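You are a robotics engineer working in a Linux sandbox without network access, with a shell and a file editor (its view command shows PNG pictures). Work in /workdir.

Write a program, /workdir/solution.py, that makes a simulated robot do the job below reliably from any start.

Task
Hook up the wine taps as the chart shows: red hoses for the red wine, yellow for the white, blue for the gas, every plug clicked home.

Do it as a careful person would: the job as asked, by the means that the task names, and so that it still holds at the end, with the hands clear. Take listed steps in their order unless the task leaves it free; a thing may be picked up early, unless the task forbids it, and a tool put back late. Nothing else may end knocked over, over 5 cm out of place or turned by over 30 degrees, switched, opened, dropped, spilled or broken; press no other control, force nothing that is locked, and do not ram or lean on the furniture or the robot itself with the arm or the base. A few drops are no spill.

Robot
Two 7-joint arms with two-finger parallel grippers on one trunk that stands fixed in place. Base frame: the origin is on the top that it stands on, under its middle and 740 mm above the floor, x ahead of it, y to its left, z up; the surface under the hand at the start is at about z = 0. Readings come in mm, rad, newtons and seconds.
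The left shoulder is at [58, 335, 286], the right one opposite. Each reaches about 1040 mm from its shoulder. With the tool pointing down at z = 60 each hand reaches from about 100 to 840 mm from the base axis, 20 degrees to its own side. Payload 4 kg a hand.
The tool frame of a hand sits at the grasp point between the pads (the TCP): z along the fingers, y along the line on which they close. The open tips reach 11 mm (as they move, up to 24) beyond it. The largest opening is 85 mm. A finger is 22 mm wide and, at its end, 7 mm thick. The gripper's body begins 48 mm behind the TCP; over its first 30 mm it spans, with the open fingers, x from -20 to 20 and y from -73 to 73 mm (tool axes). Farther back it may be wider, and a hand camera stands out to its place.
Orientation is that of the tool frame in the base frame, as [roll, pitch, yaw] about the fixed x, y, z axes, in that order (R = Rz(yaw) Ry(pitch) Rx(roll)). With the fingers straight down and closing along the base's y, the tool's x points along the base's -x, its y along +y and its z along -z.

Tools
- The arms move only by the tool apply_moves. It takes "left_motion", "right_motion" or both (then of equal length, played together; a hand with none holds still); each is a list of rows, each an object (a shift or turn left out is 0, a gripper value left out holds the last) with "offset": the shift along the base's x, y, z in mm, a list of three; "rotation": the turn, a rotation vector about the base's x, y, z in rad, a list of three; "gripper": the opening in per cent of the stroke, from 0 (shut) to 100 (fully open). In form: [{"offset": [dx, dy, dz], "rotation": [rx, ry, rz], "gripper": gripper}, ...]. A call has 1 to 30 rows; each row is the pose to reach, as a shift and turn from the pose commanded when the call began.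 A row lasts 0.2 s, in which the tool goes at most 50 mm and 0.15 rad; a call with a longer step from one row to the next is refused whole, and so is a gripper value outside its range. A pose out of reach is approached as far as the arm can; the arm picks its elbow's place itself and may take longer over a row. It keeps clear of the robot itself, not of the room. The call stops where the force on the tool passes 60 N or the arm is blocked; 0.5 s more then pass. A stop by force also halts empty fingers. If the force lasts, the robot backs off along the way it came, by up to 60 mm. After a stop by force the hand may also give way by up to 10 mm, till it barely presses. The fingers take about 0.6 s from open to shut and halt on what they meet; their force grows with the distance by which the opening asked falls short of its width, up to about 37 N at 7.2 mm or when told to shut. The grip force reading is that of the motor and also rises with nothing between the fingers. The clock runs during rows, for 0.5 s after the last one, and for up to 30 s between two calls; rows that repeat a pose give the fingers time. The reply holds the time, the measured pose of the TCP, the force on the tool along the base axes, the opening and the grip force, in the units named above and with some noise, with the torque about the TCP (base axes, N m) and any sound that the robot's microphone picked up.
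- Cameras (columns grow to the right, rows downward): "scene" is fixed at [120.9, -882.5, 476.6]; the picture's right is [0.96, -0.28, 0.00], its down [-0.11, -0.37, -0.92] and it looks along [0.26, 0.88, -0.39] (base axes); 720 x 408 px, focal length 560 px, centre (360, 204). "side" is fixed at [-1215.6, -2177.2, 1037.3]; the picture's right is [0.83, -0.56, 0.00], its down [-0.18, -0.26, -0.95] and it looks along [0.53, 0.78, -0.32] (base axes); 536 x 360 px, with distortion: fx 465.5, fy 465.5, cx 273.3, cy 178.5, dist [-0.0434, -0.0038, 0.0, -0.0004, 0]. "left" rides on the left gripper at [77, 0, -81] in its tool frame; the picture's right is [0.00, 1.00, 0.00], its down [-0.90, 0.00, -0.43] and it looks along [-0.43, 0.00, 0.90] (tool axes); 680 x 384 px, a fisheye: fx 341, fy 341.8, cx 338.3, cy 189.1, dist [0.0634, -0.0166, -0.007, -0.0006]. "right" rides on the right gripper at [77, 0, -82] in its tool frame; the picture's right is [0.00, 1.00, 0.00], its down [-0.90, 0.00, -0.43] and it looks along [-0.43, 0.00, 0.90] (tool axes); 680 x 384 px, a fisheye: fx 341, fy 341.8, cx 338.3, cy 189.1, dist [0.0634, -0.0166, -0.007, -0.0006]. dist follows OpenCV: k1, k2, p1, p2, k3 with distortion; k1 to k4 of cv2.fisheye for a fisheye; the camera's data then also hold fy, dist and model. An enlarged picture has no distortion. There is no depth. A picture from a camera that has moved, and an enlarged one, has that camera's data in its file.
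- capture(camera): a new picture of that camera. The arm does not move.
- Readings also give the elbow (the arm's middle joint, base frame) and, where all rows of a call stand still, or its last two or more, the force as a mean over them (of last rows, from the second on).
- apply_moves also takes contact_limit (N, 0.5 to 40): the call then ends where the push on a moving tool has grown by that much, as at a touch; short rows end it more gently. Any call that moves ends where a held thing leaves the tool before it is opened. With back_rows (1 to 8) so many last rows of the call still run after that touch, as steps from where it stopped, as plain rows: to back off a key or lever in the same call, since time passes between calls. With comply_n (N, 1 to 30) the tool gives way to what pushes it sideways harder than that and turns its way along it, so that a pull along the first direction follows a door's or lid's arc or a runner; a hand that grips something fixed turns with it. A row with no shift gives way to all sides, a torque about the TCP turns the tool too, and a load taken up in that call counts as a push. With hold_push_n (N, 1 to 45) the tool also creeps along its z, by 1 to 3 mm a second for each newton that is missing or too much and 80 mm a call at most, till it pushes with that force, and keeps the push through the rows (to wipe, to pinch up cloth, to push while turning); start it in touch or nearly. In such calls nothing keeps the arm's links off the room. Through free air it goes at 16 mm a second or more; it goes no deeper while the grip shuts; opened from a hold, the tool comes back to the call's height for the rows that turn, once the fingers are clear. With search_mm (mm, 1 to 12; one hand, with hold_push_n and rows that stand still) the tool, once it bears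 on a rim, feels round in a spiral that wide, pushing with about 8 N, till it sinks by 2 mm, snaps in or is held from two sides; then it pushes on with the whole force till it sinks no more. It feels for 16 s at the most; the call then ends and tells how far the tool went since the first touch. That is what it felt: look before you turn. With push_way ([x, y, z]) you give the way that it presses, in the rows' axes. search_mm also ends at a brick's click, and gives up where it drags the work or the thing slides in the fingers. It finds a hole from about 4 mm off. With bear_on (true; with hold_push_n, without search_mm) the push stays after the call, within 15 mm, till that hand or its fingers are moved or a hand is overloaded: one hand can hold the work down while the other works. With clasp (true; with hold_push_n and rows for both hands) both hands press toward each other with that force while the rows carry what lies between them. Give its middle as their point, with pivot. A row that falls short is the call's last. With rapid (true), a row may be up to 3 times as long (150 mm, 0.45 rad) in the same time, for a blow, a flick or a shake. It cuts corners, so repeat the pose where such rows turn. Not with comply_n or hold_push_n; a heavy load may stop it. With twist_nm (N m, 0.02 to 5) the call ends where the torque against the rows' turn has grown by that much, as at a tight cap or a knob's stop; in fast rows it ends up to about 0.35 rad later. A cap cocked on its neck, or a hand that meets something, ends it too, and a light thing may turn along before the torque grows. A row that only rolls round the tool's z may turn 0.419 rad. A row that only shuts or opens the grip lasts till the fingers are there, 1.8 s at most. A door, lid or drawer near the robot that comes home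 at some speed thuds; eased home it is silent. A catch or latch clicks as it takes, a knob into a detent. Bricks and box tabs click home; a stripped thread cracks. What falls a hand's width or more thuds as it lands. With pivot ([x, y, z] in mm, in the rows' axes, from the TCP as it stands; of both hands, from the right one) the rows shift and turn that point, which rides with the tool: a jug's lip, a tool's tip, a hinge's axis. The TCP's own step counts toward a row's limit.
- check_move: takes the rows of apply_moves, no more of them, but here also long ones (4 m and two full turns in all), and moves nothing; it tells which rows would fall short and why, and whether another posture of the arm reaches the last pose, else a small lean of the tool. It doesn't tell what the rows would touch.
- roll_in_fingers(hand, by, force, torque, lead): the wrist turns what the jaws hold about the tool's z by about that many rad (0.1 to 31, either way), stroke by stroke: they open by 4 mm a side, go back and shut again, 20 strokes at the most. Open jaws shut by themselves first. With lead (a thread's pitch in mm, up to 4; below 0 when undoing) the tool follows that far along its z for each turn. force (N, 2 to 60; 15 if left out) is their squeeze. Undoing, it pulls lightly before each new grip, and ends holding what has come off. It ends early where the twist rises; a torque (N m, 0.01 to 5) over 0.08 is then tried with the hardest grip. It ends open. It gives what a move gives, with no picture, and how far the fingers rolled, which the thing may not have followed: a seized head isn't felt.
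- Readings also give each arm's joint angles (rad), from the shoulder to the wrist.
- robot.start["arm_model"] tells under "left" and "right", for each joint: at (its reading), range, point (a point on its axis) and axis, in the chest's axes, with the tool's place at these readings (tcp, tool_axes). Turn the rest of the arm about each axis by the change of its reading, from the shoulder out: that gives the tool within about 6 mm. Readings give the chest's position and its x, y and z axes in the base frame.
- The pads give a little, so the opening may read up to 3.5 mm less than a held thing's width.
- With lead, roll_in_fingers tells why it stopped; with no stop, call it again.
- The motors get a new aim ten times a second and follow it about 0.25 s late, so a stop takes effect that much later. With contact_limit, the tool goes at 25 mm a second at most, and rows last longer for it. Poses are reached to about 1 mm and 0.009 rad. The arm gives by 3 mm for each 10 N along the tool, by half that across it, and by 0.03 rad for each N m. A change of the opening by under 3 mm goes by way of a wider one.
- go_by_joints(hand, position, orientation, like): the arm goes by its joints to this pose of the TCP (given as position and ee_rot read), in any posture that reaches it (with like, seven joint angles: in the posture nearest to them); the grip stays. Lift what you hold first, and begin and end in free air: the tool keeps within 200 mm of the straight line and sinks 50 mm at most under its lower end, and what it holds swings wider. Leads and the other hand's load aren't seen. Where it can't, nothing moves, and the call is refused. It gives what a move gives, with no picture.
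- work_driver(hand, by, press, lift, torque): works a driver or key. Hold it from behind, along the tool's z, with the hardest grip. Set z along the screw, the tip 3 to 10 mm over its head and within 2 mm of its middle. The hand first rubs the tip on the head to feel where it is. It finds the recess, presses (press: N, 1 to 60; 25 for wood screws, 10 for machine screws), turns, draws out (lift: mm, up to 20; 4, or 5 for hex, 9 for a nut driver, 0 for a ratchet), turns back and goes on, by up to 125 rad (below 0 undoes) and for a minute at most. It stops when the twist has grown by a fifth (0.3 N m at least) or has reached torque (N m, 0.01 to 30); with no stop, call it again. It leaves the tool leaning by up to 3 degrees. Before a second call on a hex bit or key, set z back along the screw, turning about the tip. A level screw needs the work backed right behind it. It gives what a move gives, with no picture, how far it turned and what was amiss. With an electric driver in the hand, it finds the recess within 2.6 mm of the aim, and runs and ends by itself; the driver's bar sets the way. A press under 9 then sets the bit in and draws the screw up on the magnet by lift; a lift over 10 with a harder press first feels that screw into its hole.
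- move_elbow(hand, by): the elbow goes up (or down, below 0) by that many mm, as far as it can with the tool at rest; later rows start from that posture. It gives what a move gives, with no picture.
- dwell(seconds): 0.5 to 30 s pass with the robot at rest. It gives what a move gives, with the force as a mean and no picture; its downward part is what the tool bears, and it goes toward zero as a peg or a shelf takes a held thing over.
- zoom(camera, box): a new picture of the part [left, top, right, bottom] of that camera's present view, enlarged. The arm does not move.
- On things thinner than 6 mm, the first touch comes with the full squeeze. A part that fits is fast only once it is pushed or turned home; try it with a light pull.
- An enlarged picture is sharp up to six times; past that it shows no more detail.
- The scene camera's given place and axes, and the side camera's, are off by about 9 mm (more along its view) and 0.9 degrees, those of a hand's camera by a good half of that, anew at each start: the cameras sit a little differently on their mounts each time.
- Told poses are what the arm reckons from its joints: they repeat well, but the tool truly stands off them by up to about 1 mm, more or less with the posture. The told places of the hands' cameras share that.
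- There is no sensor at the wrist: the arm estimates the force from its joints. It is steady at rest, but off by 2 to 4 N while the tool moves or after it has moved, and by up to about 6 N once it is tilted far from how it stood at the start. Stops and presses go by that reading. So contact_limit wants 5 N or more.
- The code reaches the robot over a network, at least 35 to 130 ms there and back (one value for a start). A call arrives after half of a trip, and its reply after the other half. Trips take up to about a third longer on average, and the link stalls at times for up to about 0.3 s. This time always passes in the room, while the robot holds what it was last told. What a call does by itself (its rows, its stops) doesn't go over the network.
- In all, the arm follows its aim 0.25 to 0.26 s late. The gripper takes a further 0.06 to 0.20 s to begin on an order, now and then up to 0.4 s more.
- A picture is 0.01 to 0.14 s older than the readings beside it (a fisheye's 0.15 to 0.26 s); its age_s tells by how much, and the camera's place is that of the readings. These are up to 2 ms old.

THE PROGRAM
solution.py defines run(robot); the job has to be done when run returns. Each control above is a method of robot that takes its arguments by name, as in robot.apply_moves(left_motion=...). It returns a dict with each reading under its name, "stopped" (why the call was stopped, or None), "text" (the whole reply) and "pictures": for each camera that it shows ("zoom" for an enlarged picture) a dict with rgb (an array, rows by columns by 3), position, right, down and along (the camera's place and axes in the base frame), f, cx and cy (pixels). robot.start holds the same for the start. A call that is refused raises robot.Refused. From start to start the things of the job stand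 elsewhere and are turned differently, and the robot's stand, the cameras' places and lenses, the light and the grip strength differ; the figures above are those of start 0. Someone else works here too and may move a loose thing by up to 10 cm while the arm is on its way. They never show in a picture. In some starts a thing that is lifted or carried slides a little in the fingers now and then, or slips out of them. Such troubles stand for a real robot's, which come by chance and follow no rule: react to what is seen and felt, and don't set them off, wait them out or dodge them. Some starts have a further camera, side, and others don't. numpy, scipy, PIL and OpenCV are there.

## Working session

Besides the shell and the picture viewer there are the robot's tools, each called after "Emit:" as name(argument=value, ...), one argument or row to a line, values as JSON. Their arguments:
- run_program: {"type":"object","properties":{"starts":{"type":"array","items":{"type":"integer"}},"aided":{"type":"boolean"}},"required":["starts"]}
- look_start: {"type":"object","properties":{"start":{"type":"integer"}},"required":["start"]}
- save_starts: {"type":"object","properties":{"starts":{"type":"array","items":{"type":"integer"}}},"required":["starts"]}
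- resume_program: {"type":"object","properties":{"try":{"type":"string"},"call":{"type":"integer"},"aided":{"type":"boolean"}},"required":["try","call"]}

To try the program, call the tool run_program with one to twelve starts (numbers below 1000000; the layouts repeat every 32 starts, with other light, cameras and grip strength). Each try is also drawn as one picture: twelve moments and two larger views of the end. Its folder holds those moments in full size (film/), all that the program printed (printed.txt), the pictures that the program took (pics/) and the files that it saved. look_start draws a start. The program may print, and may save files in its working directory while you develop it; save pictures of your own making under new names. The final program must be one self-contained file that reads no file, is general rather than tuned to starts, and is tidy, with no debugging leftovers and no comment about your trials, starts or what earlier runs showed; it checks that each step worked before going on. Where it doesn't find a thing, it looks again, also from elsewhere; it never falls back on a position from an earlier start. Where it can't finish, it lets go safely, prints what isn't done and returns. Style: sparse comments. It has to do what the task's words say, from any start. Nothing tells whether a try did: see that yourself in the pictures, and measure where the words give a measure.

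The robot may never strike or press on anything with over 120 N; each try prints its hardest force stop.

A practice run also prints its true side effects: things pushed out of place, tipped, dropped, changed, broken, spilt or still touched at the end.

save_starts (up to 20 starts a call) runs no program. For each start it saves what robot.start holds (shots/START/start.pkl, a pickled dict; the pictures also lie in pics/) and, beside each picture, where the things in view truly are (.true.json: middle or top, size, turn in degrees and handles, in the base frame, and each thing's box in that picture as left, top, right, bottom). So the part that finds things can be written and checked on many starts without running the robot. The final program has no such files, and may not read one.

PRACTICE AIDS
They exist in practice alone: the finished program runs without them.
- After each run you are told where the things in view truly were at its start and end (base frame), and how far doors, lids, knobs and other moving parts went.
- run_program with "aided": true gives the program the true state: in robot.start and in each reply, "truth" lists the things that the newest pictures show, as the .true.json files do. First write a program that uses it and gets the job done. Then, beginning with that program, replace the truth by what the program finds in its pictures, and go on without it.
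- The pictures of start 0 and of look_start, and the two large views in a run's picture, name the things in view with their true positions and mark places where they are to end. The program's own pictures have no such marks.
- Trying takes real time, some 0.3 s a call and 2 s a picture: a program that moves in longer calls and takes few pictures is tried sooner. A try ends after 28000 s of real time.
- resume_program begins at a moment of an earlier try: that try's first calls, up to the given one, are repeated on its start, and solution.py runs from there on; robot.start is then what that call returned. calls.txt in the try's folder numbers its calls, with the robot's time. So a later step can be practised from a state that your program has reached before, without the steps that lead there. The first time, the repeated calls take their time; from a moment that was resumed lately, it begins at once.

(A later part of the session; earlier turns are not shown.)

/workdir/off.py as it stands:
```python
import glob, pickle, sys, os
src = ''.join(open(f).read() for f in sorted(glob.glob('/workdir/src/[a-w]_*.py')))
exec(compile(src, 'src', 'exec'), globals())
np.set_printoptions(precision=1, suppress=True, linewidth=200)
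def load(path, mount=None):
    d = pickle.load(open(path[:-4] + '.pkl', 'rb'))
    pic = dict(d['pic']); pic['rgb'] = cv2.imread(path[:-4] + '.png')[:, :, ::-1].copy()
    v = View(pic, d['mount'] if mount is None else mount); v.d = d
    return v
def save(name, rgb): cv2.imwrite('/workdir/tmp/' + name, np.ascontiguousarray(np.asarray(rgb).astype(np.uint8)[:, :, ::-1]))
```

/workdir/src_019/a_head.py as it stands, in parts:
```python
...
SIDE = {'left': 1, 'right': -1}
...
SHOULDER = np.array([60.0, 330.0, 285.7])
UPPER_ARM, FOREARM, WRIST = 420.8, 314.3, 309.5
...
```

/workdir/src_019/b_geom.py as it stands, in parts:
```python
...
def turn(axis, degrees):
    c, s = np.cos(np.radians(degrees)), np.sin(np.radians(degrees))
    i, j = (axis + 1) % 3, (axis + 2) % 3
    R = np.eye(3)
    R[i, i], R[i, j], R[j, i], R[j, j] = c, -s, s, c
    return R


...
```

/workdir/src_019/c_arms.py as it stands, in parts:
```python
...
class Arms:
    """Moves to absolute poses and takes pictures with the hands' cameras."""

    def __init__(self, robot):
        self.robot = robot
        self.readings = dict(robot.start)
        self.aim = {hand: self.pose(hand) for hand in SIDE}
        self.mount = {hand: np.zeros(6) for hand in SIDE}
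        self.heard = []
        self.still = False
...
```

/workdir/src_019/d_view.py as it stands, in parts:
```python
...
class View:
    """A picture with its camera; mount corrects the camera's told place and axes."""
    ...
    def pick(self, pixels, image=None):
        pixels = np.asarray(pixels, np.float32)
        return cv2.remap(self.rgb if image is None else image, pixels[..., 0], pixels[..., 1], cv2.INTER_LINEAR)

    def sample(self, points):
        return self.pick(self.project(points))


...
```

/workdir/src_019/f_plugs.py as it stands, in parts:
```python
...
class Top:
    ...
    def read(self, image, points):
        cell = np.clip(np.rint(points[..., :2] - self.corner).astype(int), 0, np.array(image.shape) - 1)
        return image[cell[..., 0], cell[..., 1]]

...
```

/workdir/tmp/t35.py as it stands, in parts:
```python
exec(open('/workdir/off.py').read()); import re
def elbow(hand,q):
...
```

```bash
cd /workdir; python3 - <<'E'
import cv2,numpy as np,glob,os
ims=[]
for s in [0,1,5,8,9,12,25,26,27]:
    for c in ('scene','side'):
        f=f'shots/{s}/pics/000_{c}.png'
        im=cv2.resize(cv2.imread(f),(480,290)) if os.path.exists(f) else np.zeros((290,480,3),np.uint8)
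        cv2.putText(im,f'{s} {c}',(5,25),0,.8,(255,255,255),2); ims.append(im)
while len(ims)%4: ims.append(ims[0]*0)
cv2.imwrite('tmp/m.png',np.vstack([np.hstack(ims[i:i+4]) for i in range(0,len(ims),4)]))
E
```

```text
(no output)
```

View /workdir/tmp/m.png

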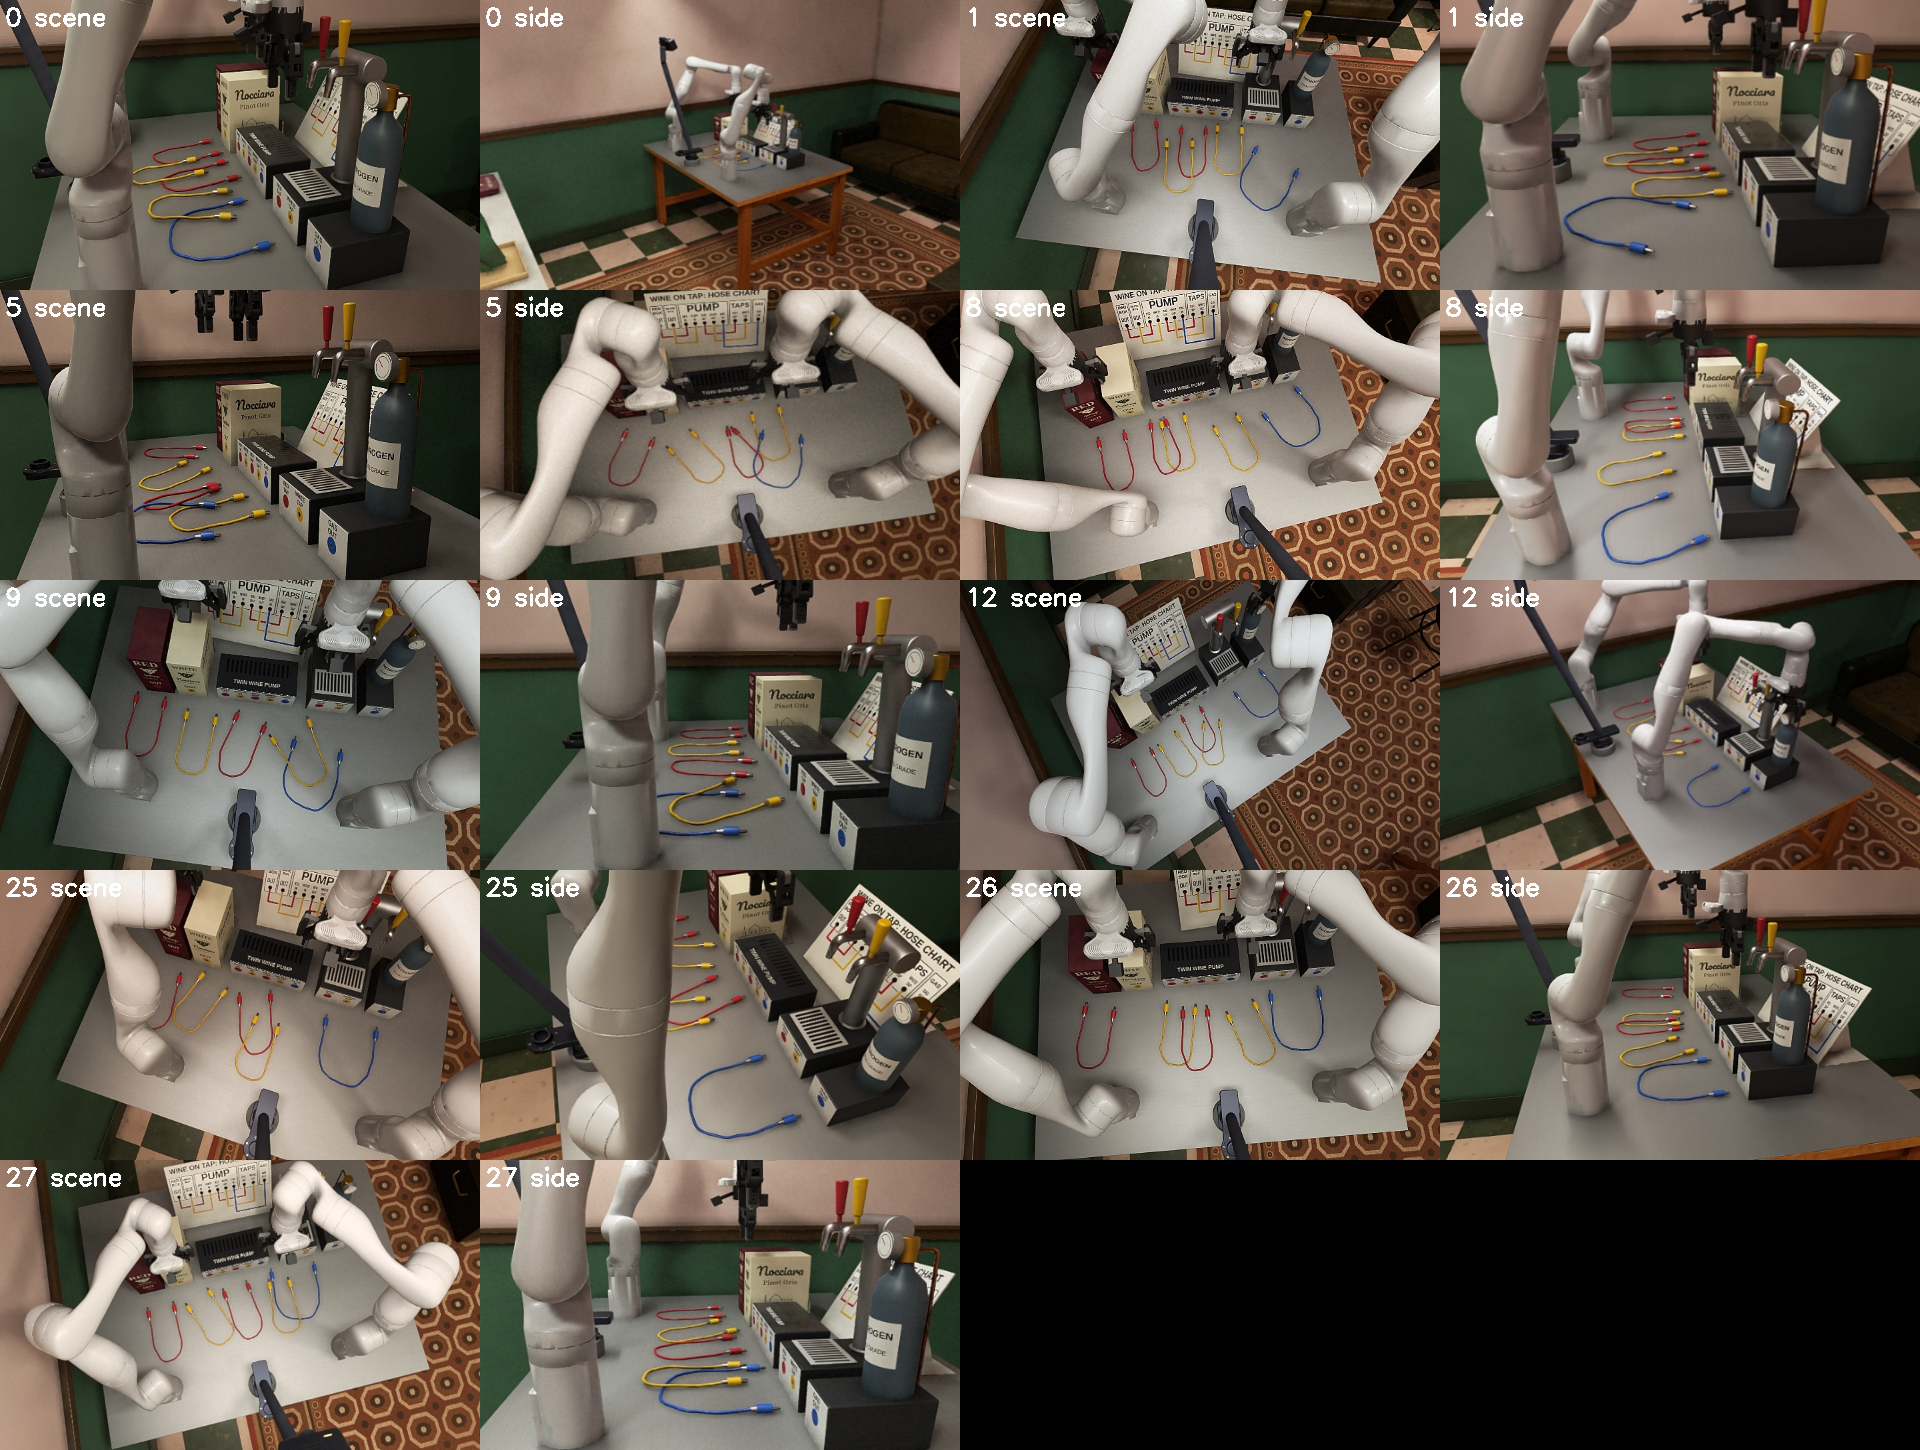

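```bash
cd /workdir; cat > tmp/t36.py <<'E'
exec(open('/workdir/off.py').read()); import json
ims=[]
for s,c in [(1,'scene'),(5,'side'),(8,'scene'),(9,'scene'),(12,'scene'),(25,'scene'),(26,'scene'),(27,'scene'),(11,'scene'),(18,'scene'),(11,'side'),(18,'side')]:
    st=pickle.load(open(f'shots/{s}/start.pkl','rb'))
    if c not in st['pictures']: continue
    p=st['pictures'][c]; v=View(p,np.zeros(6))
    x,y=np.meshgrid(np.arange(800,-200,-3.),np.arange(1000,-800,-3.),indexing='ij'); P=np.dstack([x,y,np.zeros_like(y)])
    if p.get('dist') is not None and p.get('model')!='fisheye':
        q=(P-v.p)@v.R; px=cv2.projectPoints(q.reshape(-1,3),np.zeros(3),np.zeros(3),np.array([[v.f[0],0,v.c[0]],[0,v.f[1],v.c[1]],[0,0,1]]),np.array(p['dist']))[0].reshape(*x.shape,2); im=v.pick(px)
    else: im=v.sample(P)
    im=np.ascontiguousarray(im)
    for Y in range(-700,1000,100):
        cv2.line(im,((1000-Y)//3,300),((1000-Y)//3,333),(0,255,255),1); cv2.putText(im,str(Y//100),((1000-Y)//3-6,296),0,.4,(0,255,255),1)
    cv2.putText(im,f'{s} {c}',(5,25),0,.8,(255,255,255),2); ims.append(im)
while len(ims)%3: ims.append(ims[0]*0)
save('m.png',np.vstack([np.hstack(ims[i:i+3]) for i in range(0,len(ims),3)]))
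E
python3 tmp/t36.py
```

```text
(no output)
```

View /workdir/tmp/m.png

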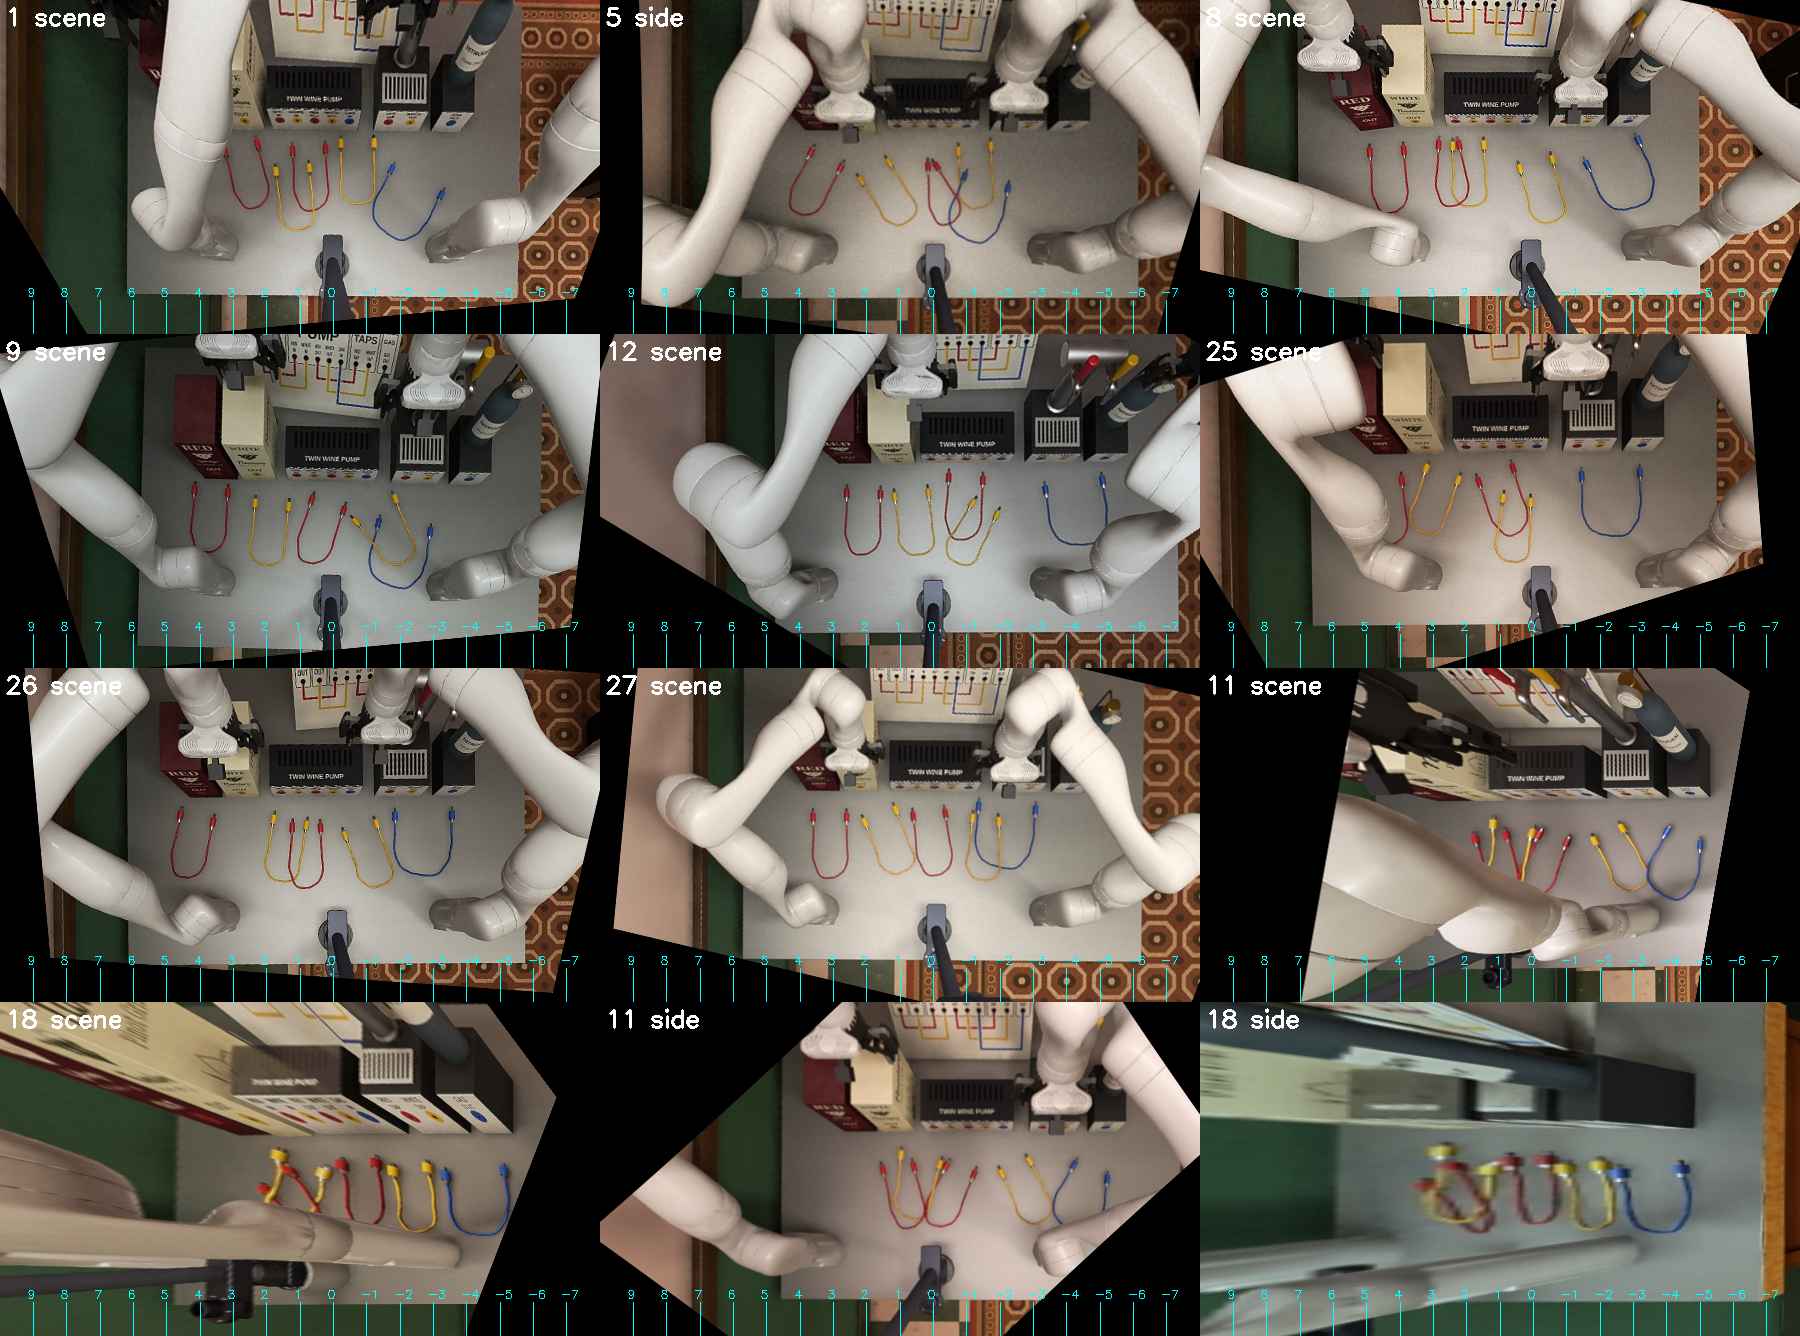

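```bash
cd /workdir; cat > tmp/t37.py <<'E'
exec(open('/workdir/off.py').read()); import re
def joints(hand,q):
    s=SIDE[hand]; q=np.degrees(q)
    U=turn(2,-s*q[0])@turn(1,q[1]); e=SHOULDER*[1,s,1]+UPPER_ARM*U[:,2]
    F=U@turn(2,s*q[2])@turn(1,q[3]); return e,e+FOREARM*F[:,2]
rows=[]
for r in sorted(glob.glob(sys.argv[1])):
    L=open(r+'/calls_full.txt').read().split('\n')
    m=re.search(r'calibrated right.*? r\[[^\]]*\] y\[[^\]]*\] r\[([^\]]*)\]',open(r+'/log.txt').read())
    if not m: continue
    y2=float(m[1].split()[1]); best={}; last=None
    for l in L:
        m=re.match(r'\[(\d+)\] t=\S+ (\w+) left.* p=(\[[^\]]*\]) rpy=(\[[^\]]*\]).* q=(\[[^\]]*\])',l)
        if not m: continue
        q=np.array(eval(m[5])); qs=[q]
        if m[2]=='go_by_joints' and last is not None: qs=np.linspace(last,q,20)
        last=q
        for qq in qs:
            e,w=joints('left',qq)
            for name,v in (('w',w),('e',e)):
                if name not in best or v[1]>best[name][0][1]: best[name]=(v,m[1],m[2])
    rows.append((r[5:],y2,best))
for name in 'we':
    print(name)
    for r,y2,b in sorted(rows,key=lambda x:x[1]-x[2][name][0][1])[:14]: print('   ',r,round(b[name][0][1]-y2),*b[name])
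E
python3 tmp/t37.py 'runs/01[5-9]_*'
```

```text
w
    019_start58 464 [286.  617.1 359.2] 392 apply_moves
    019_start89 419 [205.1 624.8 295.6] 469 apply_moves
    018_start57 394 [156.5 598.8 297.1] 388 apply_moves
    015_start11 331 [368.  333.  585.7] 1244 apply_moves
    019_start107 329 [188.1 332.4 842.9] 532 go_by_joints
    018_start75 328 [186.9 333.8 843.1] 511 go_by_joints
    017_start50 328 [160.5 332.9 868.4] 4 go_by_joints
    017_start43 326 [160.6 332.5 868.4] 762 go_by_joints
    015_start17 298 [350.  452.8 735.3] 3 go_by_joints
    015_start6 278 [162.1 332.6 869.7] 4 go_by_joints
    017_start47 277 [160.5 332.1 868.4] 4 go_by_joints
    018_start63 275 [180.7 331.9 859.3] 306 go_by_joints
    015_start13 273 [279.1 429.4 737. ] 1 apply_moves
    015_start24 260 [336.5 413.9 767.3] 3 go_by_joints
e
    017_start50 407 [  2.6 412.4 694.3] 215 go_by_joints
    018_start75 403 [ 12.3 409.4 696.2] 508 apply_moves
    019_start107 403 [  7.8 406.9 696.1] 532 go_by_joints
    015_start11 394 [  3.9 396.4 697.4] 1837 apply_moves
    019_start89 389 [107.7 595.2 608.9] 443 apply_moves
    019_start93 388 [ 55.3 492.2 673.9] 1 apply_moves
    018_start57 387 [123.5 591.9 608.9] 386 apply_moves
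    019_start92 380 [ 70.2 482.6 677.7] 1 apply_moves
    018_start58 379 [ 66.  532.  654.8] 1 apply_moves
    019_start58 379 [ 66.4 532.7 654.4] 1 apply_moves
    017_start43 375 [ -4.8 380.9 698.4] 4 go_by_joints
    018_start62 357 [118.4 463.7 680.4] 1 apply_moves
    015_start8 356 [ 47.  562.  636.5] 1 apply_moves
    019_start73 353 [121.1 458.1 681.8] 1 apply_moves
```

```bash
cd /workdir; sed -n '1,/\[19[0-9]\]/p' runs/019_start101/log.txt | grep -vE "choice|inspect|calibr|\] (red|blue) " | cut -c1-200 | tail -36; python3 - <<'E'
import cv2,numpy as np,glob,re
fs=[f for f in sorted(glob.glob('runs/019_start101/p0*.png')) if 100<int(f[-8:-4])<186]
ims=[]
for f in fs:
    im=cv2.imread(f)
    if im.shape[0]!=im.shape[1] and abs(im.shape[0]-im.shape[1])>20: continue
    im=cv2.resize(im,(330,330))[::-1,::-1].copy(); cv2.putText(im,f[-7:-4],(5,25),0,.8,(255,255,255),2); ims.append(im)
while len(ims)%5: ims.append(ims[0]*0)
cv2.imwrite('tmp/m.png',np.vstack([np.hstack(ims[i:i+5]) for i in range(0,len(ims),5)]))
E
```

```text
  [77] ring 0 [2.3 2.5 0. ] 0.1 1.0
  [80] ring 1 [2.4 2.2 0. ] -0.4 1.0
  [89] yellow [ 369. -175.    8.]2 [353. -78.   8.]0 [318. 129.   8.]32 [264. 214.   8.]33 0-1:9,375* 2-3:12,375*
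  [89] CONNECT yellow [264.  213.9   8.4] 1 [0. 0. 0.]
  [94] way right 25 0 0 0.43
  [101] fit [264.  213.9   8.4] 33 -> (array([261.6, 212.2,   8.5]), np.float64(32.5), np.float64(-0.2)) 0.96
  [104] down 0.2
  [107] held
  [111] ring 1 [-2.7 -0.5  0. ] -0.5 1.0
  [115] aimed
  [116] t=172.9 apply_moves the right tool went since the first touch: [6.3, -3.8, 3.0]
  [116] pushed [-0.4 -3.1  1.6] False
  [118] t=175.8 apply_moves stopped in row 1 (right hand): the force on the tool changed by as much as was asked; the commanded pose now lies on the row's lin
Setback: the arm fell short
  [119] SETBACK the arm fell short
  [130] yellow [352. -79.   8.]1 [350. 105.   8.]-6 [ 368. -175.    8.]4 [367. 209.  38.]1 0-2:9,380* 1-3:4,390*
  [130] CONNECT yellow [366.8 208.6  38. ] 1 [0. 0. 0.]
  [132] way right 25 0 0 0.05
  [139] fit [366.8 208.6  38. ] 1 -> (array([365.1, 208.4,  42.7]), np.float64(1.4), np.float64(1.8)) 0.82
  [141] down -0.2
  [144] held
  [145] t=220.7 apply_moves stopped in row 3 (right hand): the force on the tool changed by as much as was asked; the commanded pose now lies on the row's lin
  [146] t=222.0 apply_moves stopped in row 2 (right hand): the force on the tool changed by as much as was asked; the commanded pose now lies on the row's lin
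Setback: stopped in row 3 (right hand): the force on the tool changed by as much as was asked; the commanded pose now lies on the row's line, as far along as the tool got
  [147] SETBACK stopped in row 3 (right hand): the force on the tool changed by as much as was asked; the commanded pose now lies on the row's line, as far along as the tool got
  [158] MOVED [402.4 215.7  45. ] [383.2 204.7  45. ]
  [158] yellow [349. 213.   8.]-2 [ 367. -175.    8.]3 [351. -79.   8.]1 [351. 108.   8.]-6 0-3:6,375* 1-2:10,380*
  [158] CONNECT yellow [349.2 212.7   8.4] 1 [0. 0. 0.]
  [160] way right 25 0 0 0.05
  [167] fit [349.2 212.7   8.4] -2 -> (array([347.3, 212.5,   8.4]), np.float64(-1.7), np.float64(-0.0)) 0.92
  [172] down -0.3
  [175] held
  [179] ring 1 [-0.6  0.3  0. ] 2.4 1.0
  [183] aimed
  [184] t=286.0 apply_moves the right tool went since the first touch: [43.2, 2.8, 2.1] | heard: snap | stopped in row 5 (right hand): it sank and bears again, or is held from two sides; the commanded
  [184] pushed [33.1  2.5 -0.7] True
```

View /workdir/tmp/m.png

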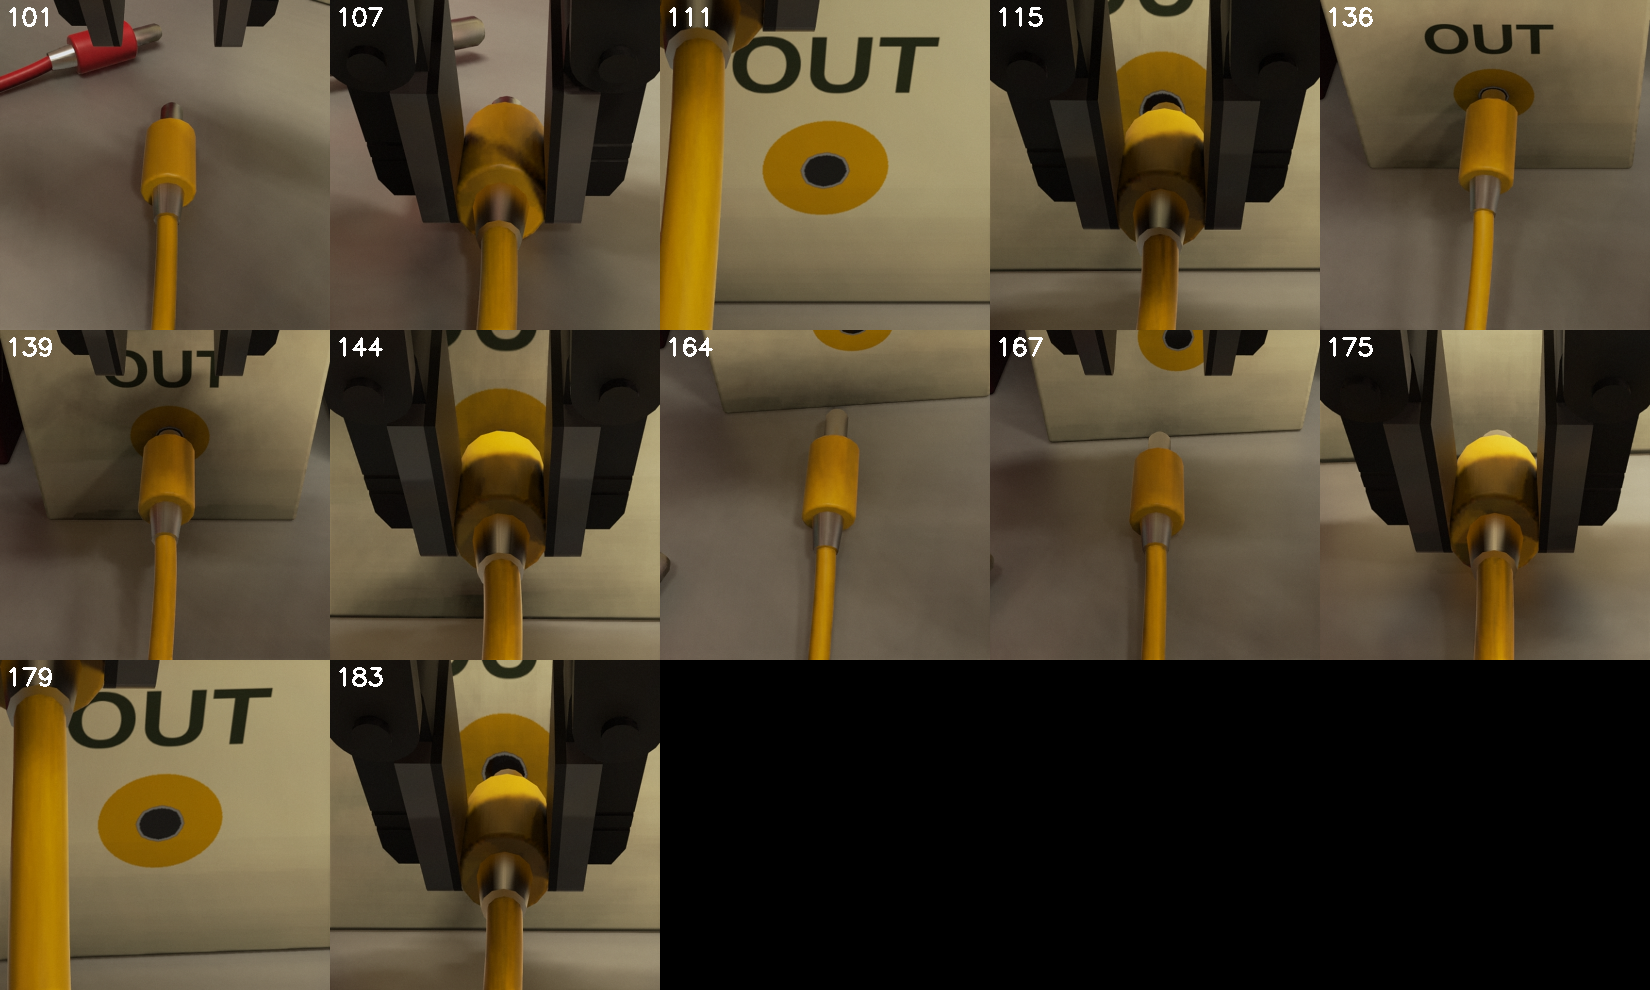

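```bash
cd /workdir; grep -B1 -hE "pushed.*False" runs/01[5-9]_*/log.txt | grep -v "^--" | paste - - | sed -E 's/ +/ /g; s/apply_moves the (left|right) tool went since the first touch:/\1/; s/; the commanded[^\t]*//; s/stopped in row 5 \([a-z ]*\): //' | cut -c1-170; python3 - <<'E'
import cv2,numpy as np,glob,re
L=open('runs/019_start101/log.txt').read()
print(re.findall(r'\[\d+\] (?:pushed.*|CONNECT.*|fit.*|way.*)',L)[-22:-3])
bad=[int(x) for x in re.findall(r'\[(\d+)\] pushed.*False',L)][1:]
ns=[int(x) for x in re.findall(r'\[(\d+)\] (?:held|aimed|fit)',L) if bad[0]-20<int(x)<bad[-1]+12]
ims=[]
for n in ns:
    im=cv2.resize(cv2.imread(f'runs/019_start101/p{n:04d}.png'),(320,320))[::-1,::-1].copy(); cv2.putText(im,str(n),(5,25),0,.8,(255,255,255),2); ims.append(im)
cv2.imwrite('tmp/m.png',np.hstack(ims))
E
```

```text
 [1793] t=3686.2 left [7.5, -0.1, 1.6] | it sank and bears again, or is held from two sides	 [1793] pushed [1.3 3. 0.6] False
 [419] t=751.6 left [8.0, -0.6, -2.3] | it sank and bears again, or is held from two sides	 [419] pushed [-5.6 -1.1 -4.6] False
 [425] t=759.8 left [7.0, -0.5, -0.1] | it sank and bears again, or is held from two sides	 [425] pushed [-5.1 -0.8 -6.2] False
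 [151] t=266.0 left [3.7, 0.6, 2.6]	 [151] pushed [-1.4 0.8 1. ] False
 [198] t=315.6 left [8.5, 1.5, 1.1] | it sank and bears again, or is held from two sides	 [198] pushed [-4.2 3.2 -3.6] False
 [206] t=331.9 left [8.0, 4.2, -4.8] | it sank and bears again, or is held from two sides	 [206] pushed [ -5.1 3.3 -10.3] False
 [214] t=349.3 left [8.5, 3.4, -4.6] | it sank and bears again, or is held from two sides	 [214] pushed [-2.8 2.9 -5.6] False
 [219] t=370.7 left [0.1, -0.6, 6.0]	 [219] pushed [-8.9 -1.4 8.4] False
 [226] t=387.9 left [7.1, 4.7, 1.1] | it sank and bears again, or is held from two sides	 [226] pushed [-3.5 3.1 -6.6] False
 [460] t=757.8 right [9.1, -0.4, 2.5] | it sank and bears again, or is held from two sides	 [460] pushed [-2.3 -2.9 0.3] False
 [466] t=768.4 right [8.0, -3.7, 2.6] | it sank and bears again, or is held from two sides	 [466] pushed [-4.4 -4.1 -2.9] False
 [474] t=778.8 right [8.5, -2.0, 2.0] | it sank and bears again, or is held from two sides	 [474] pushed [-3.9 -3.5 1.6] False
 [481] t=791.5 right [8.9, -3.0, -3.7] | it sank and bears again, or is held from two sides	 [481] pushed [-3. -3.5 -1.5] False
 [489] t=804.5 right [8.1, -3.6, 4.4] | it sank and bears again, or is held from two sides	 [489] pushed [-3.2 -3.9 -2.1] False
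 [116] t=172.9 right [6.3, -3.8, 3.0]	 [116] pushed [-0.4 -3.1 1.6] False
 [467] t=788.2 left [8.3, 0.5, 5.0] | it sank and bears again, or is held from two sides	 [467] pushed [-3.2 0.3 2.7] False
 [472] t=797.9 left [8.9, 0.6, 2.9] | it sank and bears again, or is held from two sides	 [472] pushed [-1. 0.2 -1.2] False
 [478] t=821.4 left [6.0, -1.0, -1.1] | it sank and bears again, or is held from two sides	 [478] pushed [-2.4 -0.6 0.3] False
['[337] way right 30 0 0 0.36', '[344] fit [334.8 296.5   8.4] 42 -> (array([332. , 294.7,   8.7]), np.float64(40.6), np.float64(-1.5)) 0.96', '[360] pushed [ 2.4 -0.7 -0.5] True', '[372] CONNECT blue [ 240.3 -225.3    8.4] 9 [0. 0. 0.]', '[376] way left 15 -15 0 0.68', '[383] fit [ 240.3 -225.3    8.4] -11 -> (array([ 240.3, -225.9,    8.4]), np.float64(-9.4), np.float64(-0.1)) 0.91', '[398] pushed [ 2.8 -0.7 -0.4] True', '[410] CONNECT blue [ 304.8 -107.5    8.4] 6 [0. 0. 0.]', '[412] way left 15 0 0 0.05', '[419] fit [ 304.8 -107.5    8.4] 38 -> (array([ 303.2, -107.4,    9.7]), np.float64(36.5), np.float64(-5.9)) 0.96', '[431] pushed [1.6 0.7 0.4] True', '[443] CONNECT red [287.4  -3.4   8.4] 7 [0. 0. 0.]', '[445] way left 15 0 0 0.05', '[452] fit [287.4  -3.4   8.4] 106 -> (array([285.2,  -3.9,   8.4]), np.float64(97.5), np.float64(-0.2)) 0.7', '[467] pushed [-3.2  0.3  2.7] False', '[472] pushed [-1.   0.2 -1.2] False', '[478] pushed [-2.4 -0.6  0.3] False', '[484] pushed [ 4.   0.2 -2.1] True', '[496] CONNECT red [266.  -56.4   8.4] 4 [0. 0. 0.]']
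```

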